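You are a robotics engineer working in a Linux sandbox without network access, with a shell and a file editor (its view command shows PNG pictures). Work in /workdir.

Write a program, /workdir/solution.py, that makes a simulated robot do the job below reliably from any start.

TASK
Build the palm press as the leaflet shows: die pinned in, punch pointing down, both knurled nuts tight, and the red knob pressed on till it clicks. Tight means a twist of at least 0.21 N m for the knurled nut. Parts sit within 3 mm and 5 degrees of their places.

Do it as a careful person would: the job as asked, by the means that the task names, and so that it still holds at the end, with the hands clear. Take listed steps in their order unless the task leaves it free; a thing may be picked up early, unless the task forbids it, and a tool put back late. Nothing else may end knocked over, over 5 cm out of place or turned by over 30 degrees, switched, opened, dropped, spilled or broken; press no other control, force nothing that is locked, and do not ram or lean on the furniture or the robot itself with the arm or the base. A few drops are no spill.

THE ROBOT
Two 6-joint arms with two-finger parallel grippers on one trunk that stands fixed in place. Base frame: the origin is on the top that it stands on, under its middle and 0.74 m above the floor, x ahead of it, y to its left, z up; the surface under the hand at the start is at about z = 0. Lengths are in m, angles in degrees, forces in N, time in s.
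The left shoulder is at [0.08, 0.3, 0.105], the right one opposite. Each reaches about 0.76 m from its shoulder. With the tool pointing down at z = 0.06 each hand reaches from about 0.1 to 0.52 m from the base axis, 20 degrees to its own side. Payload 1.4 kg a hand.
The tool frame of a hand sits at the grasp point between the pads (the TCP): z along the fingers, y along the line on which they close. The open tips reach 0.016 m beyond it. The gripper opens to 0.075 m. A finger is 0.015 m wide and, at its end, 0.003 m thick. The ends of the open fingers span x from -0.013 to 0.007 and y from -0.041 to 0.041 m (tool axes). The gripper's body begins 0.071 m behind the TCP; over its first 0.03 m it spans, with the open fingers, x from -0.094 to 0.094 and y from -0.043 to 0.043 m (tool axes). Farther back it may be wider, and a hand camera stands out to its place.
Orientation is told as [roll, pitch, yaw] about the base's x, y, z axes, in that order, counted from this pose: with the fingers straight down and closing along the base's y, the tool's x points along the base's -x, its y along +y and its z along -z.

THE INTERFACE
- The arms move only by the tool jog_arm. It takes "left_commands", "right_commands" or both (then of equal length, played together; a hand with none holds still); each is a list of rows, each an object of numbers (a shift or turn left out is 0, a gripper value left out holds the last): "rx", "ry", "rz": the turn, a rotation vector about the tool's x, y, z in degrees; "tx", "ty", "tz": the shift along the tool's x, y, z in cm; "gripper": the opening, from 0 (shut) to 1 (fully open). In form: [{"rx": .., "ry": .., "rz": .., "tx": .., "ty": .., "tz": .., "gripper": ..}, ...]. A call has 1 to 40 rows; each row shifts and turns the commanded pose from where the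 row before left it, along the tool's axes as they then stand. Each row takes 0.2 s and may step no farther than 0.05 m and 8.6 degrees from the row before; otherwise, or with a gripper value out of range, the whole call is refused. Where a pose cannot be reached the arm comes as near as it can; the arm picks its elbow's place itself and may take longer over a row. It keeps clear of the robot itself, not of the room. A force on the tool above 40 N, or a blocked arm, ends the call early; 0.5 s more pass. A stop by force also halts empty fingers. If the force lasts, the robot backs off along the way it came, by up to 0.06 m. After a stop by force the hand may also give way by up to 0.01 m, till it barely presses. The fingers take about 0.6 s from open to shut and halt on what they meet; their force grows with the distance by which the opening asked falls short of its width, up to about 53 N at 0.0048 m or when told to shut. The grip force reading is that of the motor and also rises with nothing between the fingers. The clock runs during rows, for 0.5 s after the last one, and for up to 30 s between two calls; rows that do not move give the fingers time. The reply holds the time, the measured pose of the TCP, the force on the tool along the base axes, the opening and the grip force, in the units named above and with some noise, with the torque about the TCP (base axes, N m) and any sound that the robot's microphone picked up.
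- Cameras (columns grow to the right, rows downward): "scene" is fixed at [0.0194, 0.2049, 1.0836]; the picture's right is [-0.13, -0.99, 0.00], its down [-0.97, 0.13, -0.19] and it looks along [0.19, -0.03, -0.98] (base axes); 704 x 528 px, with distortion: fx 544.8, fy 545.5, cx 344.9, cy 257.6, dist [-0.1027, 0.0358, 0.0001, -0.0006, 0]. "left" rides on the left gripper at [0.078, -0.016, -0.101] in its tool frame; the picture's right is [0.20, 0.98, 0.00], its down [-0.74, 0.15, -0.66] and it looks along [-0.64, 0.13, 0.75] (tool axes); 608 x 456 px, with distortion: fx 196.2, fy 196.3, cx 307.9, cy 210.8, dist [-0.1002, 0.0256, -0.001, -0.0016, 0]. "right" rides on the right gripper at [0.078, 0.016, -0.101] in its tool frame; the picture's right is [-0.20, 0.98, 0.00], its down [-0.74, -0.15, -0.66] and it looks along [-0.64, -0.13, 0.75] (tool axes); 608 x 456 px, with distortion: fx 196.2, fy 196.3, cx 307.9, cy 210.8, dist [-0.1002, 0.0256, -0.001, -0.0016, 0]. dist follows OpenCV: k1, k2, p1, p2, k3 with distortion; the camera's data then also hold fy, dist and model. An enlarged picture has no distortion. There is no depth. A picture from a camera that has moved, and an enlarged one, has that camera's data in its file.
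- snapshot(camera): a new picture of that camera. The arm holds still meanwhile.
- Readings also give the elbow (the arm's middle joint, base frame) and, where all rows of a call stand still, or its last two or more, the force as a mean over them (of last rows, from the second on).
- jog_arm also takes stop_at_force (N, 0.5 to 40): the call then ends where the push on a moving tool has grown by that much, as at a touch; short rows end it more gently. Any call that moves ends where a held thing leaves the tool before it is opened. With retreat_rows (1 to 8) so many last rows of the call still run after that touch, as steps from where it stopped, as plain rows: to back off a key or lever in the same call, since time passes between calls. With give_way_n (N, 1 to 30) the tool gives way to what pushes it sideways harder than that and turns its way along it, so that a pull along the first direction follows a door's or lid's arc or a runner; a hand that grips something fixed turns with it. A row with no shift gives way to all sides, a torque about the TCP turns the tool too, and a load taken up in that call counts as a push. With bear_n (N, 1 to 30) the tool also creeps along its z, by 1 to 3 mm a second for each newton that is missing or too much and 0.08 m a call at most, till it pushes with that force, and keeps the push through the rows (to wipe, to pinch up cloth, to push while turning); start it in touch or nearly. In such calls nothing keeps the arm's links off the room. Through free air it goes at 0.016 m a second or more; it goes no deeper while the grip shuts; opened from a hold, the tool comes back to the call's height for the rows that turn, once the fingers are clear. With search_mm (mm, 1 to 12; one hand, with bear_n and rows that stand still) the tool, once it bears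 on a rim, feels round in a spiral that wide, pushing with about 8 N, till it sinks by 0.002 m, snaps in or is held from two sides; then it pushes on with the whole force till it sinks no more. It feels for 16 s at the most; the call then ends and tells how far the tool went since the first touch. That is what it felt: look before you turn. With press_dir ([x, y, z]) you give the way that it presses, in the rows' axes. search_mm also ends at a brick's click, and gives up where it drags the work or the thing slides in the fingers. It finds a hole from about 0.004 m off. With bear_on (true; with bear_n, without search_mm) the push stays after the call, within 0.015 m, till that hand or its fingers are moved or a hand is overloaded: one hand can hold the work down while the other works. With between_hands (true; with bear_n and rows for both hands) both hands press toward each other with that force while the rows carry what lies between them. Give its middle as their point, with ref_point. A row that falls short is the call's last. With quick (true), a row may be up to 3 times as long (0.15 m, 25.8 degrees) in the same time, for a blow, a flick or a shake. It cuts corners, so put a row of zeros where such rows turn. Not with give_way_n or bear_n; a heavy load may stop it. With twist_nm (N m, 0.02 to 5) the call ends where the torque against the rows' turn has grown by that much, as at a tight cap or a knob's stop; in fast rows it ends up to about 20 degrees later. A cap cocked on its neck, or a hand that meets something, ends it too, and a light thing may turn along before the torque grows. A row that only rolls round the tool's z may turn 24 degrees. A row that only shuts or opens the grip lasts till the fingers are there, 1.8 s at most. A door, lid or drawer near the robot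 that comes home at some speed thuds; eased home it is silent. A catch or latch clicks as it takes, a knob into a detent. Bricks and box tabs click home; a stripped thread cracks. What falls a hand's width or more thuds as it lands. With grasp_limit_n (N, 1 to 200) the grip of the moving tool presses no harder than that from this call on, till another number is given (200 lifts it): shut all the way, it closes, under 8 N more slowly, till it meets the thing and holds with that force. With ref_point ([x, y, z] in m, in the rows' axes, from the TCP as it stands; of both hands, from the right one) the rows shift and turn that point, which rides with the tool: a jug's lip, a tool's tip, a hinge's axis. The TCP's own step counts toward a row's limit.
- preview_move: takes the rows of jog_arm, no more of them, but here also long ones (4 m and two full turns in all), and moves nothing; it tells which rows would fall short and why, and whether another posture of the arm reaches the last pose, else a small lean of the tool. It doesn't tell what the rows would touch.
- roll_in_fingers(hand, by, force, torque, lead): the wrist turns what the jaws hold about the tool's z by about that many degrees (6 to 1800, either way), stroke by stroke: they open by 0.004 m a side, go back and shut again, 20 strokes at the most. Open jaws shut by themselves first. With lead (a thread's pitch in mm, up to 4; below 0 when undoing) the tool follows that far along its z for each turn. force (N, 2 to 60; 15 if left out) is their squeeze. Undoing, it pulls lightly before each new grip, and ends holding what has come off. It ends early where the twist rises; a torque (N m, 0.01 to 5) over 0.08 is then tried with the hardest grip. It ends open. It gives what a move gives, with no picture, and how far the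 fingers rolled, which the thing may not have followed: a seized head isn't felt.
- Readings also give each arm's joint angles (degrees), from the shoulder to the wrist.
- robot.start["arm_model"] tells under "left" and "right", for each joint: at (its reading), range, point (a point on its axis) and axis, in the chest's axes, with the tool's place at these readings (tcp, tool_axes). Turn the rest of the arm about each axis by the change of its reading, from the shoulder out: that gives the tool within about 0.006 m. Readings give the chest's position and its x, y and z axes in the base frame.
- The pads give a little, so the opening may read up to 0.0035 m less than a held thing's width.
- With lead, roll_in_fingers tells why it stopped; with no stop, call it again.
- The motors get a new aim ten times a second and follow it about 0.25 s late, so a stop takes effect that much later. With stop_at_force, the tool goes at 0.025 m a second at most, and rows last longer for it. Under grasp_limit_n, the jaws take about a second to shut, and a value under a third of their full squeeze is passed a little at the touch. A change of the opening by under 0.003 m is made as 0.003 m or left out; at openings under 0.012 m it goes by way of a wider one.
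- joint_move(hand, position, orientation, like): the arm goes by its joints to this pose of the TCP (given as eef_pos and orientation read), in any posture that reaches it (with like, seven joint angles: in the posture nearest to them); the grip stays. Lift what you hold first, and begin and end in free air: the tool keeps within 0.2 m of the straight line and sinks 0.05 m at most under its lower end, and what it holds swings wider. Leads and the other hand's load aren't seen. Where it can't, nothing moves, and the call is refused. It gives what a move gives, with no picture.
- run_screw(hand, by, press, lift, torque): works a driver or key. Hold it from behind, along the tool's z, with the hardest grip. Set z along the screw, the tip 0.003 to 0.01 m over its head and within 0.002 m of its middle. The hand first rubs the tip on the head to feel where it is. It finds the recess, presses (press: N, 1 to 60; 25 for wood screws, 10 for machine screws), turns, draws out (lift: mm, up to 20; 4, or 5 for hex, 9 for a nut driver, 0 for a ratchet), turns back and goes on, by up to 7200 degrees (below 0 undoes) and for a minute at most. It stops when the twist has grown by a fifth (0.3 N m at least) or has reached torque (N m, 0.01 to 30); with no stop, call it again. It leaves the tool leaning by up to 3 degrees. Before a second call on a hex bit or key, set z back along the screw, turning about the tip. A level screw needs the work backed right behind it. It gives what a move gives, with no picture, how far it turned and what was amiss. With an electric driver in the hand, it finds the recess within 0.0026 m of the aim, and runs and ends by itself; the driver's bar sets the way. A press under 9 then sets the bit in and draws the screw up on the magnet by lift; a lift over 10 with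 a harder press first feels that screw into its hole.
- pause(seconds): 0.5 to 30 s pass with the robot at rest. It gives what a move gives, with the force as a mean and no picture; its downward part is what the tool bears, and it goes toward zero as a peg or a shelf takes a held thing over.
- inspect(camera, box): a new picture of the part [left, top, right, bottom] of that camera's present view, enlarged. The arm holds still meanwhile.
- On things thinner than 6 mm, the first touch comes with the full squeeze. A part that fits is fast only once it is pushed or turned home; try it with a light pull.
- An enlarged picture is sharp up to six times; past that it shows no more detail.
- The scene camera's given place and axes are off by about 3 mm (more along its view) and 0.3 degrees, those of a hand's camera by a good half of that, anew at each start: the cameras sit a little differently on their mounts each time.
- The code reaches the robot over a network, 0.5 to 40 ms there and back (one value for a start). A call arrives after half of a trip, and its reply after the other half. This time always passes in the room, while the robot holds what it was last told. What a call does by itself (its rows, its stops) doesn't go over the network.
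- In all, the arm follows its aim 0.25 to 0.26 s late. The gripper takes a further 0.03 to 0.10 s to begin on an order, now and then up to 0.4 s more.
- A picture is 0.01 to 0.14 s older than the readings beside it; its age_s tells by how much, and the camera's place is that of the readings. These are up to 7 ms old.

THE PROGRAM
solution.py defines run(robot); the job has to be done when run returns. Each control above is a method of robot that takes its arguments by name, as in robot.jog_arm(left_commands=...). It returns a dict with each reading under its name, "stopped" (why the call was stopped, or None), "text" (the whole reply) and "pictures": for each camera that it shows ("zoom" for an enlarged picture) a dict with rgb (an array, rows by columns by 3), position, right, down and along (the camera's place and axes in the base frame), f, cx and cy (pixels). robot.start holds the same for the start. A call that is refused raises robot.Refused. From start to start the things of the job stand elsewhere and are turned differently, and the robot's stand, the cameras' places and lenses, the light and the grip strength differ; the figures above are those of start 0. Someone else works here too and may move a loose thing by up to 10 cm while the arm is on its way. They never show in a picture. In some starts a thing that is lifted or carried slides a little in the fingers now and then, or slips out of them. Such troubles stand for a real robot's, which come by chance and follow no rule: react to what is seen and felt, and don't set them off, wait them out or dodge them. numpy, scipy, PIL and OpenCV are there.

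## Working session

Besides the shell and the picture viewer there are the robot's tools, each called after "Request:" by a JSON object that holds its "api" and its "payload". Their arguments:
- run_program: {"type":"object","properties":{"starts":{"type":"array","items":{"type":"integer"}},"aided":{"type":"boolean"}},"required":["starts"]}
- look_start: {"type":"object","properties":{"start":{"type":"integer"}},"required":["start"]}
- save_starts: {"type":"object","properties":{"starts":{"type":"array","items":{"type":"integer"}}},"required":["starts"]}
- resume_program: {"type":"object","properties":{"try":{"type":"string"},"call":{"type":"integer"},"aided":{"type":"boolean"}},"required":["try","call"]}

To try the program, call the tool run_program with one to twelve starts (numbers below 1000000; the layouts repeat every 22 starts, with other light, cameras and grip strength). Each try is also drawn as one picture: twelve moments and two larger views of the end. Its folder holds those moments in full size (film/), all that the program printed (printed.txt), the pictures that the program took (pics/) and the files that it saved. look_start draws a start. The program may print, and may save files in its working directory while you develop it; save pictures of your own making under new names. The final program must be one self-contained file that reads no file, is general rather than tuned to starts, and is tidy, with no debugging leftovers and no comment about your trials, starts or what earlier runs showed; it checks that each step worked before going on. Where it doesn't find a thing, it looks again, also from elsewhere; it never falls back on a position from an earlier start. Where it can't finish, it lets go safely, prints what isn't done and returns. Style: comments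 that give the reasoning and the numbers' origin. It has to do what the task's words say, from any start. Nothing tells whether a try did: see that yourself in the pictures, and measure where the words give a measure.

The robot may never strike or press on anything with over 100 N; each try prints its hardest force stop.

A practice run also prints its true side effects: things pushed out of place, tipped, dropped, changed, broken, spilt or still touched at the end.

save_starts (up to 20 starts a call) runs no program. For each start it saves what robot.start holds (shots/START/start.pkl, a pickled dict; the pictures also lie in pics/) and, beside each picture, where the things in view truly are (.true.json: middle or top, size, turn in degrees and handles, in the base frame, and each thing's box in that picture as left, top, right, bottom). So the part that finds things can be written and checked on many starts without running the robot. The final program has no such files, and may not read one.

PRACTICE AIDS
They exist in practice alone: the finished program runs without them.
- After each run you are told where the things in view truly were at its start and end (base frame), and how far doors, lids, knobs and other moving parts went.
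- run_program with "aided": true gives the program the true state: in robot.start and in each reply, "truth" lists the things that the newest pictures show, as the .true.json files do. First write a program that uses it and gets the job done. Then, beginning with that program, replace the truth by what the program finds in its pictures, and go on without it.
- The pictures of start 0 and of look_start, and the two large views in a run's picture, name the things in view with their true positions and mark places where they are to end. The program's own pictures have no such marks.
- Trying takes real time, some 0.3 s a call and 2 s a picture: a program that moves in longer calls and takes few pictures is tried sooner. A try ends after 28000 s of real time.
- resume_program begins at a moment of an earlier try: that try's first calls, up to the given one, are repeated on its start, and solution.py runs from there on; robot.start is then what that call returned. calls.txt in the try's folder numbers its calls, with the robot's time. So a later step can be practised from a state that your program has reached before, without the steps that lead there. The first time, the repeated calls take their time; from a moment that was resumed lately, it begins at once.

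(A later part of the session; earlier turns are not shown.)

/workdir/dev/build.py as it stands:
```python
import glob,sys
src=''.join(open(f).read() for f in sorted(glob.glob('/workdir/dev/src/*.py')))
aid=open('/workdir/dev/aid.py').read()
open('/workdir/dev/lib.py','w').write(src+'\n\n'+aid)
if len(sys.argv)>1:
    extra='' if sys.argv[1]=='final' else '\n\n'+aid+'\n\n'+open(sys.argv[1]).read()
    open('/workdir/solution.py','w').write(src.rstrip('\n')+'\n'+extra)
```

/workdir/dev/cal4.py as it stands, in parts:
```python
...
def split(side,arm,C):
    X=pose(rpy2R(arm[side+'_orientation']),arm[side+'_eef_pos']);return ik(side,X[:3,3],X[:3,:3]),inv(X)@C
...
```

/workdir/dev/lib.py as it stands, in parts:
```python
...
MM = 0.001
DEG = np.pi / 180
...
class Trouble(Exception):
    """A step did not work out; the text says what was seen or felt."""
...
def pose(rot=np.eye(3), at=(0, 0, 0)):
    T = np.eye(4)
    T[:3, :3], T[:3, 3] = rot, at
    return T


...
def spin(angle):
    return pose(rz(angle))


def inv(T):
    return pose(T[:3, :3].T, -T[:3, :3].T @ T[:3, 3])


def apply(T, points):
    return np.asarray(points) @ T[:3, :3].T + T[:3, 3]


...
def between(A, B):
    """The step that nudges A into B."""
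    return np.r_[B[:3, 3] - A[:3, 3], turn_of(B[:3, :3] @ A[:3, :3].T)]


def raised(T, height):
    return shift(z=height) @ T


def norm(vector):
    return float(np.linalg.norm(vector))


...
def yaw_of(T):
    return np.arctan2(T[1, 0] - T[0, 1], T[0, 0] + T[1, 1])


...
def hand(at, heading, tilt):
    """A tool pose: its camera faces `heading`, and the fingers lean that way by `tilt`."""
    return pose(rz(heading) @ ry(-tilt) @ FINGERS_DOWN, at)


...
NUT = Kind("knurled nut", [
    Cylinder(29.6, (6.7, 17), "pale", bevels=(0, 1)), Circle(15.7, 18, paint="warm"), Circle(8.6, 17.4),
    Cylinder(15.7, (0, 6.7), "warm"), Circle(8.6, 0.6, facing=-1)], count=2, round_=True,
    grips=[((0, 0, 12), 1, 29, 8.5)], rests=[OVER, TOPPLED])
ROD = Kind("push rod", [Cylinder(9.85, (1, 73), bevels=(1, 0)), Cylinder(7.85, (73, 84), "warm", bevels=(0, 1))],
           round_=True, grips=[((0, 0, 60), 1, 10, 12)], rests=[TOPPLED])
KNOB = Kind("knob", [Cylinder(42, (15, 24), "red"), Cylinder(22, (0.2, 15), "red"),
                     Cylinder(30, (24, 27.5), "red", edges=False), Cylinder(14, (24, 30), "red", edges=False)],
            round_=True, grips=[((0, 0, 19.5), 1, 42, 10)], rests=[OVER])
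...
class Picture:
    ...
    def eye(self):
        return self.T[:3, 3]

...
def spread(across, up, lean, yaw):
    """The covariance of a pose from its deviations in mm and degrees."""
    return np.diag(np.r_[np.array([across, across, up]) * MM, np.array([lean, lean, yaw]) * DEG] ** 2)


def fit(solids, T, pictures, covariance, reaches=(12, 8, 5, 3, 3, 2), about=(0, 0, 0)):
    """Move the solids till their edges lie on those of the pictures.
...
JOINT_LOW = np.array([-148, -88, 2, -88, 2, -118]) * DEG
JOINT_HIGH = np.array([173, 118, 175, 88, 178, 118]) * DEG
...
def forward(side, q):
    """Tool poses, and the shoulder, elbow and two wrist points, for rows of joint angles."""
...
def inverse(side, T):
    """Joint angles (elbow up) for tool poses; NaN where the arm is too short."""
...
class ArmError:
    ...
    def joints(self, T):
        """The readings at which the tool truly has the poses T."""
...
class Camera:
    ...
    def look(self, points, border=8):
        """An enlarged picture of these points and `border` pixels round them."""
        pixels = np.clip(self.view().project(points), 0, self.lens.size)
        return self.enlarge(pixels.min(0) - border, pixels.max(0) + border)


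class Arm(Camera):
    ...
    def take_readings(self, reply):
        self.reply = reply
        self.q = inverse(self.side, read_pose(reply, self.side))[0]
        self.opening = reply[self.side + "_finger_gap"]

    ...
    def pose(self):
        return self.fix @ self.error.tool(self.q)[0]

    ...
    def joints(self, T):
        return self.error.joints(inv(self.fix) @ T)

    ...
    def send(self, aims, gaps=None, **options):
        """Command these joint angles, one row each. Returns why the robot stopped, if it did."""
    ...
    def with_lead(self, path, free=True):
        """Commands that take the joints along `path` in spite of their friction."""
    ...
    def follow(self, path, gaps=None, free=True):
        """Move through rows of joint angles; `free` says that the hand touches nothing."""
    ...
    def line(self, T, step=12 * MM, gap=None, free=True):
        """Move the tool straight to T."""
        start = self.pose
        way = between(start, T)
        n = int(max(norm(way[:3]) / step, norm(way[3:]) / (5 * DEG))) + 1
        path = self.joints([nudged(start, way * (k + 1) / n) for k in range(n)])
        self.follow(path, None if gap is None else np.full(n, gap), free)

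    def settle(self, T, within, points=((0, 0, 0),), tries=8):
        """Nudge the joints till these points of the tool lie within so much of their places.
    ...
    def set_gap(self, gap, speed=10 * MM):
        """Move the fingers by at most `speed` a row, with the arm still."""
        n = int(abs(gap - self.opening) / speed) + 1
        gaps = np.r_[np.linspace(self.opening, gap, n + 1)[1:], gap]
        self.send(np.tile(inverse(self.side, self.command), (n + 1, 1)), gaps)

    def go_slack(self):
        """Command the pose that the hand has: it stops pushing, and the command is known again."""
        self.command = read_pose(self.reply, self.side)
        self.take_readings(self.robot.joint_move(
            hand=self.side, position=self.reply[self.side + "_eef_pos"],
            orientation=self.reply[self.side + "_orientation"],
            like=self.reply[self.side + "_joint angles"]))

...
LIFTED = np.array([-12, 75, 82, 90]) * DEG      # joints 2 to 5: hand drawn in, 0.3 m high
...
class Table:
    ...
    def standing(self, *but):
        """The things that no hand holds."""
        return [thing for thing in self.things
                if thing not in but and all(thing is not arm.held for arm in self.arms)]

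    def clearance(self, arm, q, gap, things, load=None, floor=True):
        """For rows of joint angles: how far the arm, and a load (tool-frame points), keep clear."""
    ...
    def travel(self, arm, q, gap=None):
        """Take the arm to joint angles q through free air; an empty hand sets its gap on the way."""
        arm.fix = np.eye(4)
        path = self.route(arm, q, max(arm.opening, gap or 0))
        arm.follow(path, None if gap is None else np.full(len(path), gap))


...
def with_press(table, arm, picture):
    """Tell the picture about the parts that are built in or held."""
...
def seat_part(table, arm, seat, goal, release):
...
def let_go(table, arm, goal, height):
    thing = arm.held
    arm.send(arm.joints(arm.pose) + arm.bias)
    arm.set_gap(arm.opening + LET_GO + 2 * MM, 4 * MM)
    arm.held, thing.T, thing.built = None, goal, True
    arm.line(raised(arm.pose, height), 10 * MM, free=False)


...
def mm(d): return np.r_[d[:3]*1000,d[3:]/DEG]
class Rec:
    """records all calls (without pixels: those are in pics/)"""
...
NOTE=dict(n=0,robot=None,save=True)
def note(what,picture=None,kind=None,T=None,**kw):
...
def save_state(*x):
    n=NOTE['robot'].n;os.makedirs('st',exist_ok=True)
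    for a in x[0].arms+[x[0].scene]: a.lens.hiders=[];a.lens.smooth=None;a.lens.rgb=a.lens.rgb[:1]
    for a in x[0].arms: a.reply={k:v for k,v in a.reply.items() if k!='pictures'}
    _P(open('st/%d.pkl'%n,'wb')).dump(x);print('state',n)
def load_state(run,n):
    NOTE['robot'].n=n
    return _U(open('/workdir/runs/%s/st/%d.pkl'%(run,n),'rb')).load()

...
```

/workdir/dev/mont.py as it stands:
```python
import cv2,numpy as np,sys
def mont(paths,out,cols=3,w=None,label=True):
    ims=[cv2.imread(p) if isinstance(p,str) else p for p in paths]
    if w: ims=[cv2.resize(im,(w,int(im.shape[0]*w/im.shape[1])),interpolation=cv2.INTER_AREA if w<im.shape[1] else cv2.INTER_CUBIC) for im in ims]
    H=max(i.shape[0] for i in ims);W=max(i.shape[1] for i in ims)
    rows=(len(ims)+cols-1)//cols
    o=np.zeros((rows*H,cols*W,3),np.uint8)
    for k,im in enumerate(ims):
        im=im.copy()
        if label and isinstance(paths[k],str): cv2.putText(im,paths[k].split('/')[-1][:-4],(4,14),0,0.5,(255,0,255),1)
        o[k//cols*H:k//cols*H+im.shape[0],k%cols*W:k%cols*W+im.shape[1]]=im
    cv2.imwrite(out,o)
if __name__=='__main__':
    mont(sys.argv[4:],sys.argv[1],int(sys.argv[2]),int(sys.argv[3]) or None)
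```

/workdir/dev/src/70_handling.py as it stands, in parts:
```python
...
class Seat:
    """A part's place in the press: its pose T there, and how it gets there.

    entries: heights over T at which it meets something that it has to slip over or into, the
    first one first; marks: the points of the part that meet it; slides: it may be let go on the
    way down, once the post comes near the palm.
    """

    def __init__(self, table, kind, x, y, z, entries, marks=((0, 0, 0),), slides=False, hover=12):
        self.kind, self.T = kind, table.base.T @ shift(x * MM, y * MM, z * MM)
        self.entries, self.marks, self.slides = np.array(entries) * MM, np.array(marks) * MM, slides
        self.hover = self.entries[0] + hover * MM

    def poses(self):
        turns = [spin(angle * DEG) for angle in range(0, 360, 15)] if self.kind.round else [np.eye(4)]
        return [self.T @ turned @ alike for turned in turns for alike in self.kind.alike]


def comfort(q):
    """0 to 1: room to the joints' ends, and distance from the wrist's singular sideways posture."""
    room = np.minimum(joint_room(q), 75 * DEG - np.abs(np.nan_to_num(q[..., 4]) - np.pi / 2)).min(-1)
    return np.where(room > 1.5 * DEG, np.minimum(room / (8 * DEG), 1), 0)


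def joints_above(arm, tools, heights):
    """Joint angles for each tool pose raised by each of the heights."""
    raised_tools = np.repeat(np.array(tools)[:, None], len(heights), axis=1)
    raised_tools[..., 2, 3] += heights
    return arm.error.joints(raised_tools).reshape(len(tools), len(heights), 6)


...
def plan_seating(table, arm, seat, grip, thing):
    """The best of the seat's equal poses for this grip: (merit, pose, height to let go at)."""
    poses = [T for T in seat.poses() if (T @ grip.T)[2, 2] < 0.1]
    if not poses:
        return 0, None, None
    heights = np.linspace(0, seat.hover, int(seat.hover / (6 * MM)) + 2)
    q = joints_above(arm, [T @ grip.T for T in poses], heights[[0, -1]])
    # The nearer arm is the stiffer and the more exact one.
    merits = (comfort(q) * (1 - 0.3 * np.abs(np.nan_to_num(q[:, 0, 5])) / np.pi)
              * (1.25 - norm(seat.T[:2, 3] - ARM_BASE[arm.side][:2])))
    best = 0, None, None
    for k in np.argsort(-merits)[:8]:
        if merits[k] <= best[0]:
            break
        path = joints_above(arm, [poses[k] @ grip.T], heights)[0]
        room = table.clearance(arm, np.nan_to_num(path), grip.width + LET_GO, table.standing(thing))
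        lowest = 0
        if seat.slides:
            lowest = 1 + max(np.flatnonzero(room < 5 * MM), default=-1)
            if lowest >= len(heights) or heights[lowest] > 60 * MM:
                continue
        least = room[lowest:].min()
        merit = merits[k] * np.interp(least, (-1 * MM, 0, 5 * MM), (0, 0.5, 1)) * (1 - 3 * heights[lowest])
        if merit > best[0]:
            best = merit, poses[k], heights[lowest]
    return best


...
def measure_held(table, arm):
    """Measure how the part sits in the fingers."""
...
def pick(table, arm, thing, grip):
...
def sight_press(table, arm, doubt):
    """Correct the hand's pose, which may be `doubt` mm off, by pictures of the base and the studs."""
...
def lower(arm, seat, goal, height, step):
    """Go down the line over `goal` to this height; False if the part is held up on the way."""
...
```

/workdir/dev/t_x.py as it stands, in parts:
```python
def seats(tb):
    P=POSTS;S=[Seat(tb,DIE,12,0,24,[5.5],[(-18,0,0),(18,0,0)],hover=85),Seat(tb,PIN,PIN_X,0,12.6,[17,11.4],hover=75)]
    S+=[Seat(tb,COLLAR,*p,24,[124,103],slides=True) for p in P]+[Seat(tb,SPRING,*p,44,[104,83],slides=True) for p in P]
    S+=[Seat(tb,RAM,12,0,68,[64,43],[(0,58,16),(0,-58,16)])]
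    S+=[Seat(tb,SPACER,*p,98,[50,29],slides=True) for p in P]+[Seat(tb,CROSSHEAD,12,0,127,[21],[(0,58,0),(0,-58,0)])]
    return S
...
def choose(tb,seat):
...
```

```bash
cd /workdir/runs; sed -n '/^def show/,$p' 021_start0/solution.py; head -24 021_start0/printed.txt | cut -c1-250; python3 -c "
import json;print(open('/workdir/runs/021_start0/calls.txt').read()[-10:])"; ls 021_start0/n
```

```text
def show(arm,T,what):
    r=arm.reply;extra=[l for l in r['text'].split('\n') if not l.startswith(('left_','right_','chest','t:','left j','right j'))]
    note(what,off=between(T,arm.pose),lead=list(np.round((arm.lead-arm.bias)/DEG,1).tolist()),f=r[arm.side+'_contact_force'],tq=r[arm.side+'_torque'],gap=arm.opening,x=extra)
def run(robot):
    robot=NOTE['robot']=Rec(robot);tb,i=load_state('020_start0',493)
    seat=Seat(tb,NUT,12,58,140,[8]);plan,thing,relay=choose(tb,seat);arm=plan.arm;goal=plan.goal
    for o in tb.arms:
        if o is not arm: tb.travel(o,np.r_[-25*DEG,LIFTED,0])
    pick(tb,arm,thing,plan.grip)
    tool_at=lambda h:raised(goal,h)@inv(arm.grip)
    tb.travel(arm,arm.error.joints(tool_at(seat.hover))[0]);measure_held(tb,arm);sight_press(tb,arm,1.5)
    arm.line(tool_at(10.5*MM),4*MM);arm.settle(tool_at(10.5*MM),.5*MM)
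    print(lower(arm,seat,goal,0,3*MM));measure_held(tb,arm);sight_press(tb,arm,.6)
    print('nut at',mm(between(goal,arm.pose@arm.grip)));save_state(tb,goal)
    axis=pose(at=seat.T[:3,3]);h0=heading_of(arm.pose);z0=(arm.pose@arm.grip)[2,3]-goal[2,3]
    def at(h,z): return axis@spin(h-h0)@inv(axis)@tool_at(z)
    def arc(a,b,z,free=False,gap=None):
        n=int(abs(b-a)/(6*DEG))+2;arm.follow(arm.joints([at(h,z) for h in np.linspace(a,b,n)[1:]]),None if gap is None else np.full(n-1,gap),free=free);show(arm,at(b,z),'arc %.0f z %.1f'%(b/DEG,z*1000))
    hi,lo=25*DEG,-95*DEG
    arc(h0,hi,z0-2*MM);arc(hi,lo,z0-2*MM);measure_held(tb,arm)
    arm.line(at(lo,z0+4*MM),3*MM,free=False);show(arm,at(lo,z0),'pull')
    arm.line(at(lo,z0),3*MM,free=False);show(arm,at(lo,z0),'back');save_state(tb,goal,z0,h0)
    for k in range(4):
        arm.set_gap(38*MM);z=z0-(k+1)*.42*MM
        arc(lo,hi,z,True);arm.settle(at(hi,z),1*MM)
        pic=arm.look(apply(raised(goal,z),NUT.corners),10);T,ag,_=fit(NUT.solids,raised(goal,z),[pic],spread(.7,3,2,1));note('nut',pic,NUT,T,ag=ag,off=between(goal,T))
        arm.set_gap(21*MM,4*MM);show(arm,at(hi,z),'shut');arc(hi,lo,z)
    save_state(tb,goal,z0,h0)
===== seat knurled nut left merit 0.89 tilt 20 pick heading -82 seat heading -30 release 0 plan 0.5s [ 0.15 -0.07  0.01] [0.3  0.14]
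496 lying#1 knurled nut merit=0.70 ag=0.61 moved=[-1.33  0.19 -0.22  0.06  0.06 -0.  ]
498 lying#2 knurled nut merit=0.50 ag=0.60 moved=[ 1.59  0.29  0.09 -0.13  0.09  0.02]
504 shut  gap=28.1mm force=51.00 aim=[-0.31  0.58 -0.63  0.14  0.07 -0.09] pulled=[ 0.29 -0.01  0.   -0.   -0.    0.1 ]
505 held#3 knurled nut ag=0.74 moved=[ 0.06  0.44  0.72 -0.15  0.06  0.  ] grip=[ 0.42  0.08 11.1 ]
508 held#4 knurled nut ag=0.72 moved=[ 0.2  -0.08 -0.17 -0.08 -0.04  0.  ] grip=[ 0.29  0.13 11.32]
511 base#5 press base ag=0.76 moved=[ 0.09 -0.63  0.08 -0.07  0.12 -0.27]
511 base#6 press base ag=0.76 moved=[ 0.09 -0.63  0.08 -0.07  0.12 -0.27]
511 base#7 press base ag=0.76 moved=[ 0.09 -0.63  0.08 -0.07  0.12 -0.27]
515 lower  aim=7.2mm off=[-0.06  0.96  2.66  0.17 -0.31  0.04] force=[2.8, -0.9, 2.1]
516 lower  aim=6.8mm off=[ 0.6  -0.57  0.08 -0.2  -0.2   0.11] force=[-0.4, 1.0, 2.7]
517 lower  aim=3.9mm off=[ 0.6  -0.47  3.   -0.2  -0.2   0.11] force=[1.1, -1.6, 6.0]
False
518 held#8 knurled nut ag=0.73 moved=[ 0.08 -0.02 -0.04  0.15  0.15  0.  ] grip=[ 0.19  0.14 11.4 ]
520 base#9 press base ag=0.80 moved=[ 0.14  0.06 -0.12  0.03 -0.08  0.  ]
520 base#10 press base ag=0.80 moved=[ 0.14  0.06 -0.12  0.03 -0.08  0.  ]
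nut at [ 0.94 -0.38  6.86 -0.02 -0.12  0.11]
state 520
521 arc 25 z 4.9  off=[ 0.63  0.13  2.21  0.05 -0.3  -2.27] lead=[0.1, 0.8, -0.3, 0.8, 0.5, 2.6] f=[-1.3, 2.6, -0.8] tq=[0.05, 0.04, -0.35] gap=28.1mm x=[]
522 arc -95 z 4.9  off=[ 0.23 -0.94  1.51 -0.33 -0.04  0.42] lead=[-0.0, 0.6, -0.1, 0.4, -0.2, -0.7] f=[-4.6, 0.9, -3.3] tq=[-0.21, -0.35, 0.07] gap=28.1mm x=[]
523 held#11 knurled nut ag=0.72 moved=[-0.03  0.34 -0.02  0.21  0.11 -0.  ] grip=[ 0.49  0.11 11.31]
524 pull  off=[ 0.33 -0.65 -0.09  0.19  0.32 -0.29] lead=[-0.1, 0.3, -1.0, 0.9, 0.3, -0.4] f=[-2.2, -0.2, -4.1] tq=[-0.14, -0.28, -0.01] gap=28.1mm x=[]
525 back  off=[ 0.33 -0.37  0.06  0.07  0.15 -0.12] lead=[-0.1, -0.8, 0.7, -0.5, 0.4, 0.2] f=[3.2, -3.7, 1.8] tq=[0.2, 0.22, 0.01] gap=28.1mm x=[]
state 525
s jog_arm

001_lying.jpg
002_lying.jpg
003_held.jpg
004_held.jpg
005_base.jpg
006_base.jpg
007_base.jpg
008_held.jpg
009_base.jpg
010_base.jpg
011_held.jpg
012_nut.jpg
013_nut.jpg
014_nut.jpg
015_nut.jpg
```

```bash
cd /workdir/dev; python3 - <<'E'
import re
p='src/70_handling.py';s=open(p).read()
s=s.replace("""    way down, once the post comes near the palm.
    \"\"\"

    def __init__(self, table, kind, x, y, z, entries, marks=((0, 0, 0),), slides=False, hover=12):""","""    way down, once the post comes near the palm.
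    \"\"\"

    def __init__(self, table, kind, x, y, z, entries, marks=((0, 0, 0),), slides=False, hover=12):""")
s=s.replace("""    q = joints_above(arm, [T @ grip.T for T in poses], heights[[0, -1]])
    # The nearer""","""    q = joints_above(arm, [T @ grip.T for T in poses], heights[[0, -1]])
    if seat.kind is NUT:
        # There has to be room for a quarter turn clockwise.
        q = np.hstack([q, joints_above(arm, [T @ spin(-90 * DEG) @ grip.T for T in poses], [0])])
    # The nearer""")
open(p,'w').write(s)
s=open('t_common.py').read().replace('12,0,127,[21]','12,0,128,[20]')
open('t_common.py','w').write(s)
E
cat > /tmp/x.py <<'E'
def show(arm,T,what):
    r=arm.reply;extra=[l for l in r['text'].split('\n') if not l.startswith(('left_','right_','chest','t:','left j','right j'))]
    note(what,off=between(T,arm.pose),lead=list(np.round((arm.lead-arm.bias)/DEG,1).tolist()),tq=r[arm.side+'_torque'][2],gap=arm.opening,x=extra)
def resume(robot,run,n):
    robot=NOTE['robot']=Rec(robot);x=load_state(run,n)
    for a in x[0].arms:
        q=a.q;a.take_readings(robot.start);print('drift',(a.q-q)/DEG)
        if norm(a.q-q)>1*DEG: raise SystemExit('diverged')
    return x
def run(robot):
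    tb,i=resume(robot,'020_start0',493)
    for y in (58,-58):
        seat=Seat(tb,NUT,12,y,140,[8]);plan,thing,relay=choose(tb,seat);arm=plan.arm;goal=plan.goal
        for o in tb.arms:
            if o is not arm: tb.travel(o,np.r_[-25*DEG,LIFTED,0])
        pick(tb,arm,thing,plan.grip)
        tool_at=lambda h:raised(goal,h)@inv(arm.grip)
        tb.travel(arm,arm.error.joints(tool_at(seat.hover))[0]);measure_held(tb,arm);sight_press(tb,arm,1.5)
        arm.line(tool_at(10.5*MM),4*MM);arm.settle(tool_at(10.5*MM),.5*MM)
        print(lower(arm,seat,goal,0,3*MM));print('nut at',mm(between(goal,arm.pose@arm.grip)))
        angles=np.arange(150,-200,-6)*DEG
        def path(z): return arm.joints([raised(goal,z)@spin(a)@inv(arm.grip) for a in angles])
        q=path(3*MM);good=comfort(q[:,None])>.4;k0=25;a=b=k0
        while a>0 and good[a-1]: a-=1
        while b<len(q)-1 and good[b+1]: b+=1
        print('range',angles[a]/DEG,angles[b]/DEG)
        arm.follow(path(4*MM)[k0:b+1],free=False);show(arm,raised(goal,4*MM)@spin(angles[b])@inv(arm.grip),'first')
        q=q[a:b+1];end=raised(goal,3*MM)@spin(angles[b])@inv(arm.grip)
        for k in range(32):
            arm.set_gap(38*MM,30*MM);arm.follow(q[::-1])
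            if k%4==0:
                pic=arm.look(apply(raised(goal,3*MM),NUT.corners),14);T,ag,_=fit(NUT.solids,raised(goal,max(0,6.5-k*.33)*MM),[pic],spread(.7,3,2,1));note('nut',pic,NUT,T,ag=ag,off=between(goal,T))
            arm.set_gap(21*MM,30*MM)
            why=arm.send(arm.with_lead(q[1:],False),twist_nm=.3);show(arm,end,'k %d'%k)
            if why: break
        save_state(tb,goal)
        # tighten by steps
        T0=arm.pose;axis=pose(at=goal[:3,3])
        for more in ((2,4,6) if y>0 else (2,4,6,8,10,13,16,20)):
            T=axis@spin(-more*DEG)@inv(axis)@T0
            arm.send(arm.joints(T)[[0,0,0]]+arm.bias);show(arm,T,'more %d'%more)
        arm.go_slack();arm.set_gap(38*MM);arm.held=None;thing.T=goal;thing.built=True
        pic=arm.look(apply(goal,NUT.corners),14);T,ag,_=fit(NUT.solids,goal,[pic],spread(.7,3,2,1));note('nut',pic,NUT,T,ag=ag,off=between(goal,T))
        arm.line(raised(arm.pose,.03))
        save_state(tb,goal)
E
cat t_common.py /tmp/x.py > t_x.py; python3 build.py t_x.py
```

```text
(no output)
```

Request:
{"api": "resume_program", "payload": {"try": "020_start0", "call": 493, "aided": true}}

```text
start 0: the program crashed; ended at 931 s after 85 calls; force stops 0; side effects: none; picture: runs/023_start0/film.png
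truly, at the start (base frame, m): brass die middle [0.212, 0.49, 0.01], turned 134.0 degrees; red die pin middle [0.373, -0.069, 0.018], turned -87.0 degrees; ram plate middle [0.198, 0.298, 0.019], turned 155.0 degrees; green crosshead middle [0.432, 0.061, 0.006], turned -96.0 degrees; push rod middle [0.246, -0.13, 0.049], turned -77.0 degrees; brass collar middle [0.164, 0.068, 0.01], turned 163.0 degrees; yellow press spring middle [0.494, 0.399, 0.02], turned -162.0 degrees; white spacer middle [0.402, -0.275, 0.014], turned -38.0 degrees; brass collar middle [0.374, 0.182, 0.01], turned -120.0 degrees; yellow press spring middle [0.261, 0.212, 0.02], turned -46.0 degrees; white spacer middle [0.377, 0.061, 0.014], turned 76.0 degrees; red palm knob middle [0.383, -0.146, 0.015], turned 59.0 degrees; knurled nut middle [0.141, 0.139, 0.009], turned 172.0 degrees; knurled nut middle [0.149, -0.073, 0.009], turned 158.0 degrees; wooden rest middle [0.405, 0.29, 0.012], turned -90.0 degrees; press base middle [0.285, 0.08, 0.074], turned -90.0 degrees
truly, at the end (base frame, m): brass die middle [0.28, 0.08, 0.034], turned -90.0 degrees; red die pin middle [0.259, 0.081, 0.031], turned -104.0 degrees; ram plate middle [0.297, 0.081, 0.087], turned 90.0 degrees; green crosshead middle [0.296, 0.08, 0.134], turned -90.0 degrees; push rod middle [0.246, -0.13, 0.049], turned -77.0 degrees; brass collar middle [0.296, 0.138, 0.034], turned -172.0 degrees; yellow press spring middle [0.297, 0.022, 0.064], turned -151.0 degrees; white spacer middle [0.297, 0.022, 0.112], turned 4.0 degrees; brass collar middle [0.297, 0.022, 0.034], turned -164.0 degrees; red palm knob middle [0.383, -0.146, 0.015], turned 59.0 degrees; knurled nut middle [0.141, 0.139, 0.009], turned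 172.0 degrees; knurled nut middle [0.297, 0.138, 0.149], turned -159.0 degrees; press base middle [0.285, 0.08, 0.074], turned -90.0 degrees; wooden rest middle [0.405, 0.29, 0.012], turned -90.0 degrees; pin block middle [0.24, -0.104, 0.011], turned -77.0 degrees; leaflet middle [0.584, 0.063, 0.133], turned -87.0 degrees
ad=[-0.3, 0.7, -0.6, 0.3, 0.0, -0.6] tq=80.0mm gap=28.1mm x=[]
538 k 3  off=[-1.36 -0.52 -0.44  0.07  0.08  0.22] lead=[-0.3, 0.6, -0.7, 0.5, -0.4, -0.7] tq=80.0mm gap=28.4mm x=[]
541 nut#9 knurled nut ag=0.61 off=[-0.64  0.07  4.24  0.08 -0.08  0.  ]
543 k 4  off=[-1.48 -0.15  0.06 -0.16  0.13  0.07] lead=[-0.1, 0.7, -0.7, 0.3, -0.2, -0.3] tq=100.0mm gap=28.4mm x=[]
547 k 5  off=[-1.57 -0.74 -0.13 -0.18  0.26  0.24] lead=[-0.2, 0.7, -0.6, 0.4, -0.1, -0.5] tq=40.0mm gap=28.1mm x=[]
551 k 6  off=[-1.56 -0.22 -0.45  0.01  0.01  0.06] lead=[-0.3, 0.7, -0.7, 0.5, -0.3, -0.5] tq=70.0mm gap=27.3mm x=[]
555 k 7  off=[-0.98  0.04  0.08 -0.02  0.15  0.13] lead=[-0.1, 0.7, -0.5, 0.2, -0.1, -0.3] tq=50.0mm gap=27.3mm x=[]
558 nut#10 knurled nut ag=0.22 off=[ 0.56  0.41  1.66 -2.55  1.25  0.  ]
560 k 8  off=[-1.76 -1.12 -1.09 -0.06  0.41  0.27] lead=[-0.3, 0.6, -0.6, 0.4, -0.1, -0.7] tq=60.0mm gap=27.8mm x=[]
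564 k 9  off=[-1.37 -0.93 -0.14 -0.08  0.19  0.53] lead=[-0.3, 0.7, -0.6, 0.5, -0.2, -0.9] tq=60.0mm gap=28.1mm x=[]
568 k 10  off=[-1.59 -0.78 -0.73 -0.48  0.36  0.29] lead=[0.0, 0.8, -0.9, 0.6, 0.3, -0.4] tq=130.0mm gap=28.4mm x=[]
572 k 11  off=[-1.92 -2.5   0.21 -0.54  0.72  3.2 ] lead=[0.3, -0.4, 0.3, 0.1, 0.1, 0.1] tq=10.0mm gap=27.3mm x=['stopped in row 29 (left hand): the torque grew by the amount asked; the commanded pose is now the measured one']
state 572
573 more 2  off=[ 0.07  0.48 -0.25 -0.05  0.15  1.67] lead=[0.2, 0.2, -0.3, 0.6, 0.1, -1.6] tq=0.24 gap=27.3mm x=[]
574 more 4  off=[-0.25  0.47 -0.1  -0.26  0.3   2.59] lead=[0.3, 0.4, -0.5, 0.8, 0.4, -2.4] tq=0.37 gap=27.3mm x=[]
575 more 6  off=[-0.66  0.3  -0.14 -0.39  0.4   3.29] lead=[0.3, 0.6, -0.7, 1.1, 0.6, -3.2] tq=0.44 gap=27.3mm x=[]
578 nut#11 knurled nut ag=0.64 off=[-0.76 -0.08  0.07 -0.05  0.38 -0.  ]
Traceback (most recent call last):
  File "solution.py", line 1666, in run
    arm.line(raised(arm.pose,.03))
    ~~~~~~~~^^^^^^^^^^^^^^^^^^^^^^
  File "solution.py", line 911, in line
    self.follow(path, None if gap is None else np.full(n, gap), free)
    ~~~~~~~~~~~^^^^^^^^^^^^^^^^^^^^^^^^^^^^^^^^^^^^^^^^^^^^^^^^^^^^^^
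  File "solution.py", line 890, in follow
    raise Trouble(f"the {self.side} arm cannot reach there")
<run_path>.Trouble: the left arm cannot reach there
```

```bash
cd /workdir/runs; head -24 023_start0/printed.txt | cut -c1-220; python3 ../dev/mont.py ../view/a.png 3 400 023_start0/n/00{8,9}_nut.jpg 023_start0/n/011_nut.jpg
```

```text
drift [-0.2  -0.01 -0.66  0.27 -0.01  0.  ]
drift [ 0.01 -0.06  0.09 -0.03  0.01  0.01]
===== seat knurled nut left merit 0.86 tilt 20 pick heading -82 seat heading -15 release 0 plan 0.6s [ 0.15 -0.07  0.01] [0.3  0.14]
496 lying#1 knurled nut merit=0.70 ag=0.61 moved=[-1.49  0.65  0.09  0.05  0.13 -0.01]
498 lying#2 knurled nut merit=0.51 ag=0.59 moved=[ 0.8  -0.11 -0.01 -0.12  0.16  0.02]
502 shut  gap=28.1mm force=50.80 aim=[-0.64  0.39 -0.18 -0.21  0.46 -0.09] pulled=[ 0.2   0.11 -0.88  0.1   0.01  0.1 ]
503 held#3 knurled nut ag=0.73 moved=[-0.42  0.14  0.4  -0.15  0.3   0.  ] grip=[ 0.22  0.09 11.07]
506 held#4 knurled nut ag=0.71 moved=[ 0.26 -0.04 -0.14 -0.04 -0.16 -0.  ] grip=[ 0.04  0.12 11.28]
509 base#5 press base ag=0.75 moved=[ 0.05 -0.12  0.23 -0.17  0.17 -0.24]
509 base#6 press base ag=0.75 moved=[ 0.05 -0.12  0.23 -0.17  0.17 -0.24]
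509 base#7 press base ag=0.75 moved=[ 0.05 -0.12  0.23 -0.17  0.17 -0.24]
517 lower  aim=7.7mm off=[ 0.28  0.28  1.79  0.   -0.04  0.01] force=[2.5, -1.7, 1.5]
518 lower  aim=6.5mm off=[-0.01 -0.32  1.09 -0.08 -0.02 -0.02] force=[3.2, -2.0, 3.8]
519 lower  aim=4.6mm off=[ 0.05 -0.34  2.82 -0.4  -0.45 -0.  ] force=[3.0, -3.1, 3.9]
520 lower  aim=4.4mm off=[ 0.26 -0.3   2.4  -0.31 -0.47 -0.07] force=[-0.3, -0.6, 5.0]
False
nut at [ 0.26 -0.3   6.8  -0.31 -0.47 -0.07]
range 66.0 -108.0
521 first  off=[-1.22 -0.04  2.51 -0.66  0.13  0.29] lead=[0.2, 0.9, -0.3, 0.1, 0.3, -0.2] tq=100.0mm gap=28.1mm x=[]
524 nut#8 knurled nut ag=0.65 off=[-0.46  0.1   6.82  0.07 -0.01  0.  ]
526 k 0  off=[-1.49 -0.79  0.66 -0.48  0.35  0.39] lead=[-0.0, 0.6, -0.5, 0.2, 0.2, -0.5] tq=40.0mm gap=27.5mm x=[]
530 k 1  off=[-2.29 -1.47  0.49 -0.8   0.24  0.4 ] lead=[-0.1, 0.9, -0.8, 0.6, 0.4, -0.6] tq=70.0mm gap=27.3mm x=[]
534 k 2  off=[-1.97 -1.13 -0.2  -0.2   0.39  0.21] lead=[-0.3, 0.7, -0.6, 0.3, 0.0, -0.6] tq=80.0mm gap=28.1mm x=[]
538 k 3  off=[-1.36 -0.52 -0.44  0.07  0.08  0.22] lead=[-0.3, 0.6, -0.7, 0.5, -0.4, -0.7] tq=80.0mm gap=28.4mm x=[]
```

```bash
cd /workdir/dev; cat >> t_common.py <<'E'
def show(arm,T,what):
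    r=arm.reply;extra=[l for l in r['text'].split('\n') if not l.startswith(('left_','right_','chest','t:','left j','right j'))]
    note(what,off=between(T,arm.pose),lead=list(np.round((arm.lead-arm.bias)/DEG,1).tolist()),f=r[arm.side+'_contact_force'],tq=str(r[arm.side+'_torque'][2]),gap=arm.opening,x=extra)
def resume(robot,run,n):
    robot=NOTE['robot']=Rec(robot);x=load_state(run,n)
    for a in x[0].arms:
        q=a.q;a.take_readings(robot.start);print('drift',(a.q-q)/DEG)
        if norm(a.q-q)>3*DEG: raise SystemExit('diverged')
    return x
E
cat > /tmp/x.py <<'E'
def run(robot):
    tb,goal=resume(robot,'023_start0',572);arm=tb.arms[0];arm.go_slack()
    def steps(arm,goal,ms):
        T0=arm.pose;axis=pose(at=goal[:3,3])
        for more in ms:
            T=axis@spin(-more*DEG)@inv(axis)@T0
            arm.send(arm.joints(T)[[0,0,0]]+arm.bias);show(arm,T,'more %d'%more)
        arm.go_slack()
    def arc(arm,goal,to):
        a=yaw_of(inv(goal)@arm.pose@arm.grip);arm.follow(arm.joints([raised(goal,3*MM)@spin(x)@inv(arm.grip) for x in np.linspace(a,to,int(abs(a-to)/(6*DEG))+2)[1:]]))
    arm.set_gap(38*MM);arc(arm,goal,0);arm.set_gap(21*MM)
    steps(arm,goal,(3,6,9));steps(arm,goal,(-2,-4,-6,-8,-10,-14));steps(arm,goal,(3,6,9,12,15,18,21,24,28,32,36))
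    arm.set_gap(38*MM);arc(arm,goal,0);thing=arm.held;arm.held=None;thing.T=goal;thing.built=True
    arm.line(raised(arm.pose,.018));save_state(tb,goal)
    for seat in (Seat(tb,ROD,12,0,97,[43,9]),):
        plan,thing,relay=choose(tb,seat);arm=plan.arm;goal=plan.goal
        for o in tb.arms:
            if o is not arm: tb.travel(o,np.r_[-25*DEG,LIFTED,0])
        pick(tb,arm,thing,plan.grip);save_state(tb,goal)
        seat_part(tb,arm,seat,goal,0);lower(arm,seat,goal,-6*MM,3*MM);let_go(tb,arm,goal,40*MM)
        p=arm.look(thing.corners,10);T,ag,_=fit(ROD.solids,goal,[with_press(tb,arm,p)],spread(.5,3,1,1));note('after',p,ROD,T,ag=ag,off=between(goal,T))
        save_state(tb,goal)
E
cat t_common.py /tmp/x.py > t_x.py; python3 build.py t_x.py
```

```text
(no output)
```

Request:
{"api": "resume_program", "payload": {"try": "023_start0", "call": 572, "aided": true}}

```text
start 0: the program crashed; ended at 910 s after 0 calls; force stops 0; side effects: pp head is still touched; picture: runs/024_start0/film.png
truly, at the start (base frame, m): brass die middle [0.212, 0.49, 0.01], turned 134.0 degrees; red die pin middle [0.373, -0.069, 0.018], turned -87.0 degrees; ram plate middle [0.198, 0.298, 0.019], turned 155.0 degrees; green crosshead middle [0.432, 0.061, 0.006], turned -96.0 degrees; push rod middle [0.246, -0.13, 0.049], turned -77.0 degrees; brass collar middle [0.164, 0.068, 0.01], turned 163.0 degrees; yellow press spring middle [0.494, 0.399, 0.02], turned -162.0 degrees; white spacer middle [0.402, -0.275, 0.014], turned -38.0 degrees; brass collar middle [0.374, 0.182, 0.01], turned -120.0 degrees; yellow press spring middle [0.261, 0.212, 0.02], turned -46.0 degrees; white spacer middle [0.377, 0.061, 0.014], turned 76.0 degrees; red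 palm knob middle [0.383, -0.146, 0.015], turned 59.0 degrees; knurled nut middle [0.141, 0.139, 0.009], turned 172.0 degrees; knurled nut middle [0.149, -0.073, 0.009], turned 158.0 degrees; wooden rest middle [0.405, 0.29, 0.012], turned -90.0 degrees; press base middle [0.285, 0.08, 0.074], turned -90.0 degrees
truly, at the end (base frame, m): brass die middle [0.281, 0.08, 0.034], turned -91.0 degrees; red die pin middle [0.259, 0.081, 0.031], turned -105.0 degrees; ram plate middle [0.298, 0.081, 0.087], turned 90.0 degrees; green crosshead middle [0.298, 0.079, 0.134], turned -90.0 degrees; push rod middle [0.246, -0.13, 0.049], turned -77.0 degrees; brass collar middle [0.297, 0.138, 0.034], turned -172.0 degrees; brass collar middle [0.297, 0.022, 0.034], turned -164.0 degrees; red palm knob middle [0.383, -0.146, 0.015], turned 59.0 degrees; knurled nut middle [0.141, 0.139, 0.009], turned 172.0 degrees; knurled nut middle [0.141, -0.073, 0.009], turned 157.0 degrees; press base middle [0.285, 0.08, 0.074], turned -90.0 degrees; wooden rest middle [0.405, 0.29, 0.012], turned -90.0 degrees; leaflet middle [0.584, 0.063, 0.133], turned -87.0 degrees; pin block middle [0.24, -0.104, 0.011], turned -77.0 degrees
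drift [-0.8  -0.26  2.97  1.43  6.49 -1.86]
diverged
```

```bash
cd /workdir/dev; cat > src/80_fastening.py <<'E'


# ---------------------------------------------------------------- screwing on a nut

TIGHT = 0.55        # N m as read: 0.21 is asked for, and the wrist's friction may hide about 0.15


def twist_home(arm, goal):
    """Wind the soft wrist up 3 degrees at a time; False if the nut just turns along."""
    start, axis = arm.pose, pose(at=goal[:3, 3])
    for angle in np.arange(3, 31, 3) * DEG:
        aim = axis @ spin(-angle) @ inv(axis) @ start
        arm.send(arm.joints(aim)[[0, 0, 0]] + arm.bias)
        twist, lag = arm.reply[arm.side + "_torque"][2], between(aim, arm.pose)[5]
        note("twist", twist=str(twist), lag=lag / DEG, text=arm.reply["text"][-200:] if "crack" in arm.reply["text"] else "")
        if twist > TIGHT and lag > 3 * DEG:
            break
    arm.go_slack()
    return twist > TIGHT and lag > 3 * DEG


def screw_on(table, arm, goal):
    """Run the held nut down its stud, in clockwise strokes as long as the arm can make them."""
    def turned(angles, height):
        return arm.joints([raised(goal, height) @ spin(angle) @ inv(arm.grip) for angle in angles])

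    def swing(angle):
        """With open fingers, turn the hand round the stud to this angle."""
        arm.set_gap(width + 9 * MM, 30 * MM)
        now = yaw_of(inv(goal) @ arm.pose @ arm.grip)
        arm.follow(turned(np.linspace(now, angle, int(abs(angle - now) / (8 * DEG)) + 2)[1:], height))

    def regrip(angle):
        swing(angle)
        arm.set_gap(width - 8 * MM, 30 * MM)
        if abs(arm.opening - width) > 3.5 * MM:
            raise Trouble("the nut is no longer on its stud")

    # The pads are long enough to hold the nut all along its 7 mm of thread from one height.
    width, height, angles = NUT.grips[0][2], 3 * MM, np.arange(120, -150, -6) * DEG
    q = turned(angles, height)
    barred = (comfort(q[:, None]) < 0.5) | (table.clearance(arm, np.nan_to_num(q), width + 9 * MM,
                                                            table.standing()) < 0)
    first = angles[barred & (angles > 0)].min(initial=126 * DEG) - 6 * DEG
    last = angles[barred & (angles < 0)].max(initial=-150 * DEG) + 6 * DEG
    start, total, tight = 0, 0, False
    # The thread is 5.5 turns long.
    while total < 9 * 2 * np.pi and not tight:
        stroke = turned(np.arange(start, last - DEG, -6 * DEG), height)
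        stopped = arm.send(arm.with_lead(stroke, free=False), twist_nm=0.3)
        total += max(start - yaw_of(inv(goal) @ arm.pose @ arm.grip), 30 * DEG)
        if stopped:
            regrip(-20 * DEG)
            tight = twist_home(arm, goal)
            note("stopped", total=total / DEG, tight=tight, why=stopped)
        if not tight:
            regrip(start := first)
    swing(0)
    if not tight:
        raise Trouble("the nut turns without getting tight")


# ---------------------------------------------------------------- pressing on the knob

STIFFNESS = np.array([80, 80, 80, 5, 5, 5])     # N m per radian, measured by pressing on the table


def bear_down(arm, T, force):
    """Push the held part, whose pose is to stay T, straight down with this force.

    The wrist is far softer than the shoulder, so a command that merely lies lower would tip the
    hand. Instead each joint is led by the torque that this force asks of it.
    """
    q = arm.joints(T @ inv(arm.grip))[0]
    heights = (forward(arm.side, q + 1e-4 * np.eye(7, 6))[0] @ arm.grip)[:, 2, 3]
    lead = -force * (heights[:6] - heights[6]) / 1e-4 / STIFFNESS
    aim = q + arm.bias + lead + arm.slack * np.clip(lead / (0.5 * DEG), -1, 1)
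    aim = np.clip(aim, JOINT_LOW + DEG, JOINT_HIGH - DEG)
    arm.send(np.linspace(inverse(arm.side, arm.command)[0], aim, 4)[[1, 2, 3, 3]])
E
cat > /tmp/x.py <<'E'
def run(robot):
    tb,i=resume(robot,'020_start0',493)
    def fetch(seat):
        plan,thing,relay=choose(tb,seat);arm=plan.arm;goal=plan.goal
        for o in tb.arms:
            if o is not arm and o.q[0]>-20*DEG: tb.travel(o,np.r_[-25*DEG,LIFTED,0])
        pick(tb,arm,thing,plan.grip);return arm,thing,goal
    def onto(arm,seat,goal,low):
        tool_at=lambda h:raised(goal,h)@inv(arm.grip)
        tb.travel(arm,arm.error.joints(tool_at(seat.hover))[0]);measure_held(tb,arm);sight_press(tb,arm,1.5)
        e=seat.entries[0]+2.5*MM
        arm.line(tool_at(e),4*MM);arm.settle(tool_at(e),.5*MM)
        print(lower(arm,seat,goal,low,3*MM));print('at',mm(between(goal,arm.pose@arm.grip)))
    def steps(arm,goal,ms):
        T0=arm.pose;axis=pose(at=goal[:3,3])
        for more in ms:
            T=axis@spin(-more*DEG)@inv(axis)@T0
            arm.send(arm.joints(T)[[0,0,0]]+arm.bias);show(arm,T,'more %d'%more)
        arm.go_slack()
    for y in (58,-58):
        seat=Seat(tb,NUT,12,y,140,[8]);arm,thing,goal=fetch(seat);onto(arm,seat,goal,0)
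        screw_on(tb,arm,goal)
        if y<0:
            arm.set_gap(21*MM);steps(arm,goal,(-2,-4,-6,-8,-10,-14));steps(arm,goal,(3,6,9,12,15,18,21,24,28,32,36));arm.set_gap(38*MM)
        arm.held=None;thing.T=goal;thing.built=True
        arm.line(raised(goal,seat.hover)@inv(arm.grip));save_state(tb,goal)
    seat=Seat(tb,ROD,12,0,97,[43,9]);arm,thing,goal=fetch(seat)
    seat_part(tb,arm,seat,goal,0);lower(arm,seat,goal,-6*MM,3*MM);let_go(tb,arm,goal,40*MM)
    p=arm.look(thing.corners,10);T,ag,_=fit(ROD.solids,goal,[with_press(tb,arm,p)],spread(.5,3,1,1));note('after',p,ROD,T,ag=ag,off=between(goal,T))
    save_state(tb,goal);thing.built=False;tb.things.remove(thing)
    seat=Seat(tb,KNOB,12,0,170,[12],hover=8);arm,thing,goal=fetch(seat);onto(arm,seat,goal,0);save_state(tb,goal)
    for f in range(4,40,3):
        h=(arm.pose@arm.grip)[2,3]-goal[2,3];bear_down(arm,raised(goal,h),f);show(arm,goal@inv(arm.grip),'force %d'%f)
        if 'click' in arm.reply['text']: break
    measure_held(tb,arm)
    for f in range(f,-1,-4):
        h=(arm.pose@arm.grip)[2,3]-goal[2,3];bear_down(arm,raised(goal,h),f);show(arm,goal@inv(arm.grip),'force %d'%f)
    let_go(tb,arm,goal,20*MM)
E
cat t_common.py /tmp/x.py > t_x.py; python3 build.py t_x.py
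```

```text
(no output)
```

Request:
{"api": "resume_program", "payload": {"try": "020_start0", "call": 493, "aided": true}}

```text
start 0: the program ran to its end; ended at 1375 s after 328 calls; force stops 1, the hardest at 40 N; side effects: none; picture: runs/025_start0/film.png
truly, at the start (base frame, m): brass die middle [0.212, 0.49, 0.01], turned 134.0 degrees; red die pin middle [0.373, -0.069, 0.018], turned -87.0 degrees; ram plate middle [0.198, 0.298, 0.019], turned 155.0 degrees; green crosshead middle [0.432, 0.061, 0.006], turned -96.0 degrees; push rod middle [0.246, -0.13, 0.049], turned -77.0 degrees; brass collar middle [0.164, 0.068, 0.01], turned 163.0 degrees; yellow press spring middle [0.494, 0.399, 0.02], turned -162.0 degrees; white spacer middle [0.402, -0.275, 0.014], turned -38.0 degrees; brass collar middle [0.374, 0.182, 0.01], turned -120.0 degrees; yellow press spring middle [0.261, 0.212, 0.02], turned -46.0 degrees; white spacer middle [0.377, 0.061, 0.014], turned 76.0 degrees; red palm knob middle [0.383, -0.146, 0.015], turned 59.0 degrees; knurled nut middle [0.141, 0.139, 0.009], turned 172.0 degrees; knurled nut middle [0.149, -0.073, 0.009], turned 158.0 degrees; wooden rest middle [0.405, 0.29, 0.012], turned -90.0 degrees; press base middle [0.285, 0.08, 0.074], turned -90.0 degrees
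truly, at the end (base frame, m): brass die middle [0.281, 0.08, 0.034], turned -90.0 degrees; red die pin middle [0.259, 0.081, 0.031], turned -105.0 degrees; ram plate middle [0.297, 0.079, 0.087], turned 90.0 degrees; green crosshead middle [0.297, 0.079, 0.134], turned -90.0 degrees; push rod middle [0.297, 0.079, 0.14], turned -62.0 degrees; brass collar middle [0.297, 0.022, 0.034], turned -164.0 degrees; red palm knob middle [0.297, 0.079, 0.186], turned 74.0 degrees; knurled nut middle [0.297, 0.022, 0.149], turned 126.0 degrees; press base middle [0.285, 0.08, 0.074], turned -90.0 degrees; pin block middle [0.24, -0.104, 0.011], turned -78.0 degrees; leaflet middle [0.584, 0.063, 0.133], turned -87.0 degrees; wooden rest middle [0.405, 0.29, 0.012], turned -90.0 degrees
0.24 -0.31] lead=[0.0, 0.1, -0.1, 0.6, 0.2, 0.1] f=[-0.1, -0.4, 9.7] tq=0.05 gap=40.5mm x=['stops so far: 1, the hardest at 40 N', 'stopped in row 4 (left hand): the force on the tool passed its limit at 40 N (the readings are from after the stop); the commanded pose is now the measured one']
807 force 37  off=[-11.16   3.54 -11.01   1.57   2.96  -0.94] lead=[0.0, 0.1, -0.1, 0.6, 0.2, 0.1] f=[3.1, -5.0, 38.3] tq=0.01 gap=40.5mm x=['left hand out of reach, approached as far as the arm can: row 6 (row 6: joint 4 at its end (1 is at the shoulder); short by 0.004 m and 1.0 degrees)', 'stops so far: 1, the hardest at 40 N']
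808 held#29 knob ag=0.93 moved=[ 0.8  -0.84  0.05 -2.02 -1.81  0.05] grip=[ 1.82 -0.08 11.25]
809 force 37  off=[-10.23   3.14 -11.06   0.42   1.82  -0.85] lead=[-0.3, 9.4, 9.3, 27.1, 1.6, 0.3] f=[-1.7, 0.7, 33.3] tq=-0.03 gap=40.5mm x=['stops so far: 1, the hardest at 40 N']
810 force 33  off=[-10.05   3.54 -10.79   0.63   2.03  -0.84] lead=[-0.2, 8.2, 8.7, 26.7, 1.5, 0.4] f=[0.6, -1.5, 32.7] tq=0.0 gap=40.5mm x=['stops so far: 1, the hardest at 40 N']
811 force 29  off=[-10.25   3.64 -10.09   0.64   2.03  -0.74] lead=[-0.3, 7.4, 7.8, 26.5, 1.4, 0.2] f=[1.6, -1.7, 27.5] tq=-0.06 gap=40.5mm x=['stops so far: 1, the hardest at 40 N']
812 force 25  off=[-8.97  3.6  -9.31  0.62  1.89 -0.6 ] lead=[-0.1, 6.4, 7.0, 22.9, 1.3, 0.2] f=[3.0, -1.7, 26.4] tq=-0.06 gap=40.5mm x=['stops so far: 1, the hardest at 40 N']
813 force 21  off=[-8.36  3.49 -8.66  0.6   1.62 -0.52] lead=[-0.2, 5.6, 5.8, 19.2, 1.0, 0.1] f=[1.3, -1.3, 22.0] tq=-0.03 gap=40.5mm x=['stops so far: 1, the hardest at 40 N']
814 force 17  off=[-7.27  3.56 -7.97  0.59  1.49 -0.37] lead=[-0.1, 4.6, 4.9, 15.3, 0.9, 0.1] f=[0.5, -1.9, 19.3] tq=-0.01 gap=40.5mm x=['stops so far: 1, the hardest at 40 N']
815 force 13  off=[-6.27  2.87 -2.91 -0.14  0.67 -0.35] lead=[-0.1, 4.3, 4.2, 11.6, 0.8, 0.1] f=[-0.3, -0.4, 17.1] tq=-0.04 gap=40.5mm x=['stops so far: 1, the hardest at 40 N']
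816 force 9  off=[-4.6   2.35 -1.63  0.27  0.81 -0.15] lead=[-0.1, 2.9, 2.9, 8.1, 0.5, -0.0] f=[-2.1, 0.9, 10.3] tq=-0.06 gap=40.5mm x=['stops so far: 1, the hardest at 40 N']
817 force 5  off=[-2.98  1.02 -0.56 -0.04  0.27 -0.17] lead=[-0.1, 2.1, 1.6, 4.9, 0.3, -0.0] f=[0.7, -0.7, 8.2] tq=-0.01 gap=40.5mm x=['stops so far: 1, the hardest at 40 N']
818 force 1  off=[-1.79  1.08  0.7  -0.13  0.07 -0.12] lead=[0.0, 0.9, 0.4, 1.1, 0.2, 0.1] f=[-0.6, 0.7, 1.7] tq=0.05 gap=40.5mm x=['stops so far: 1, the hardest at 40 N']
```

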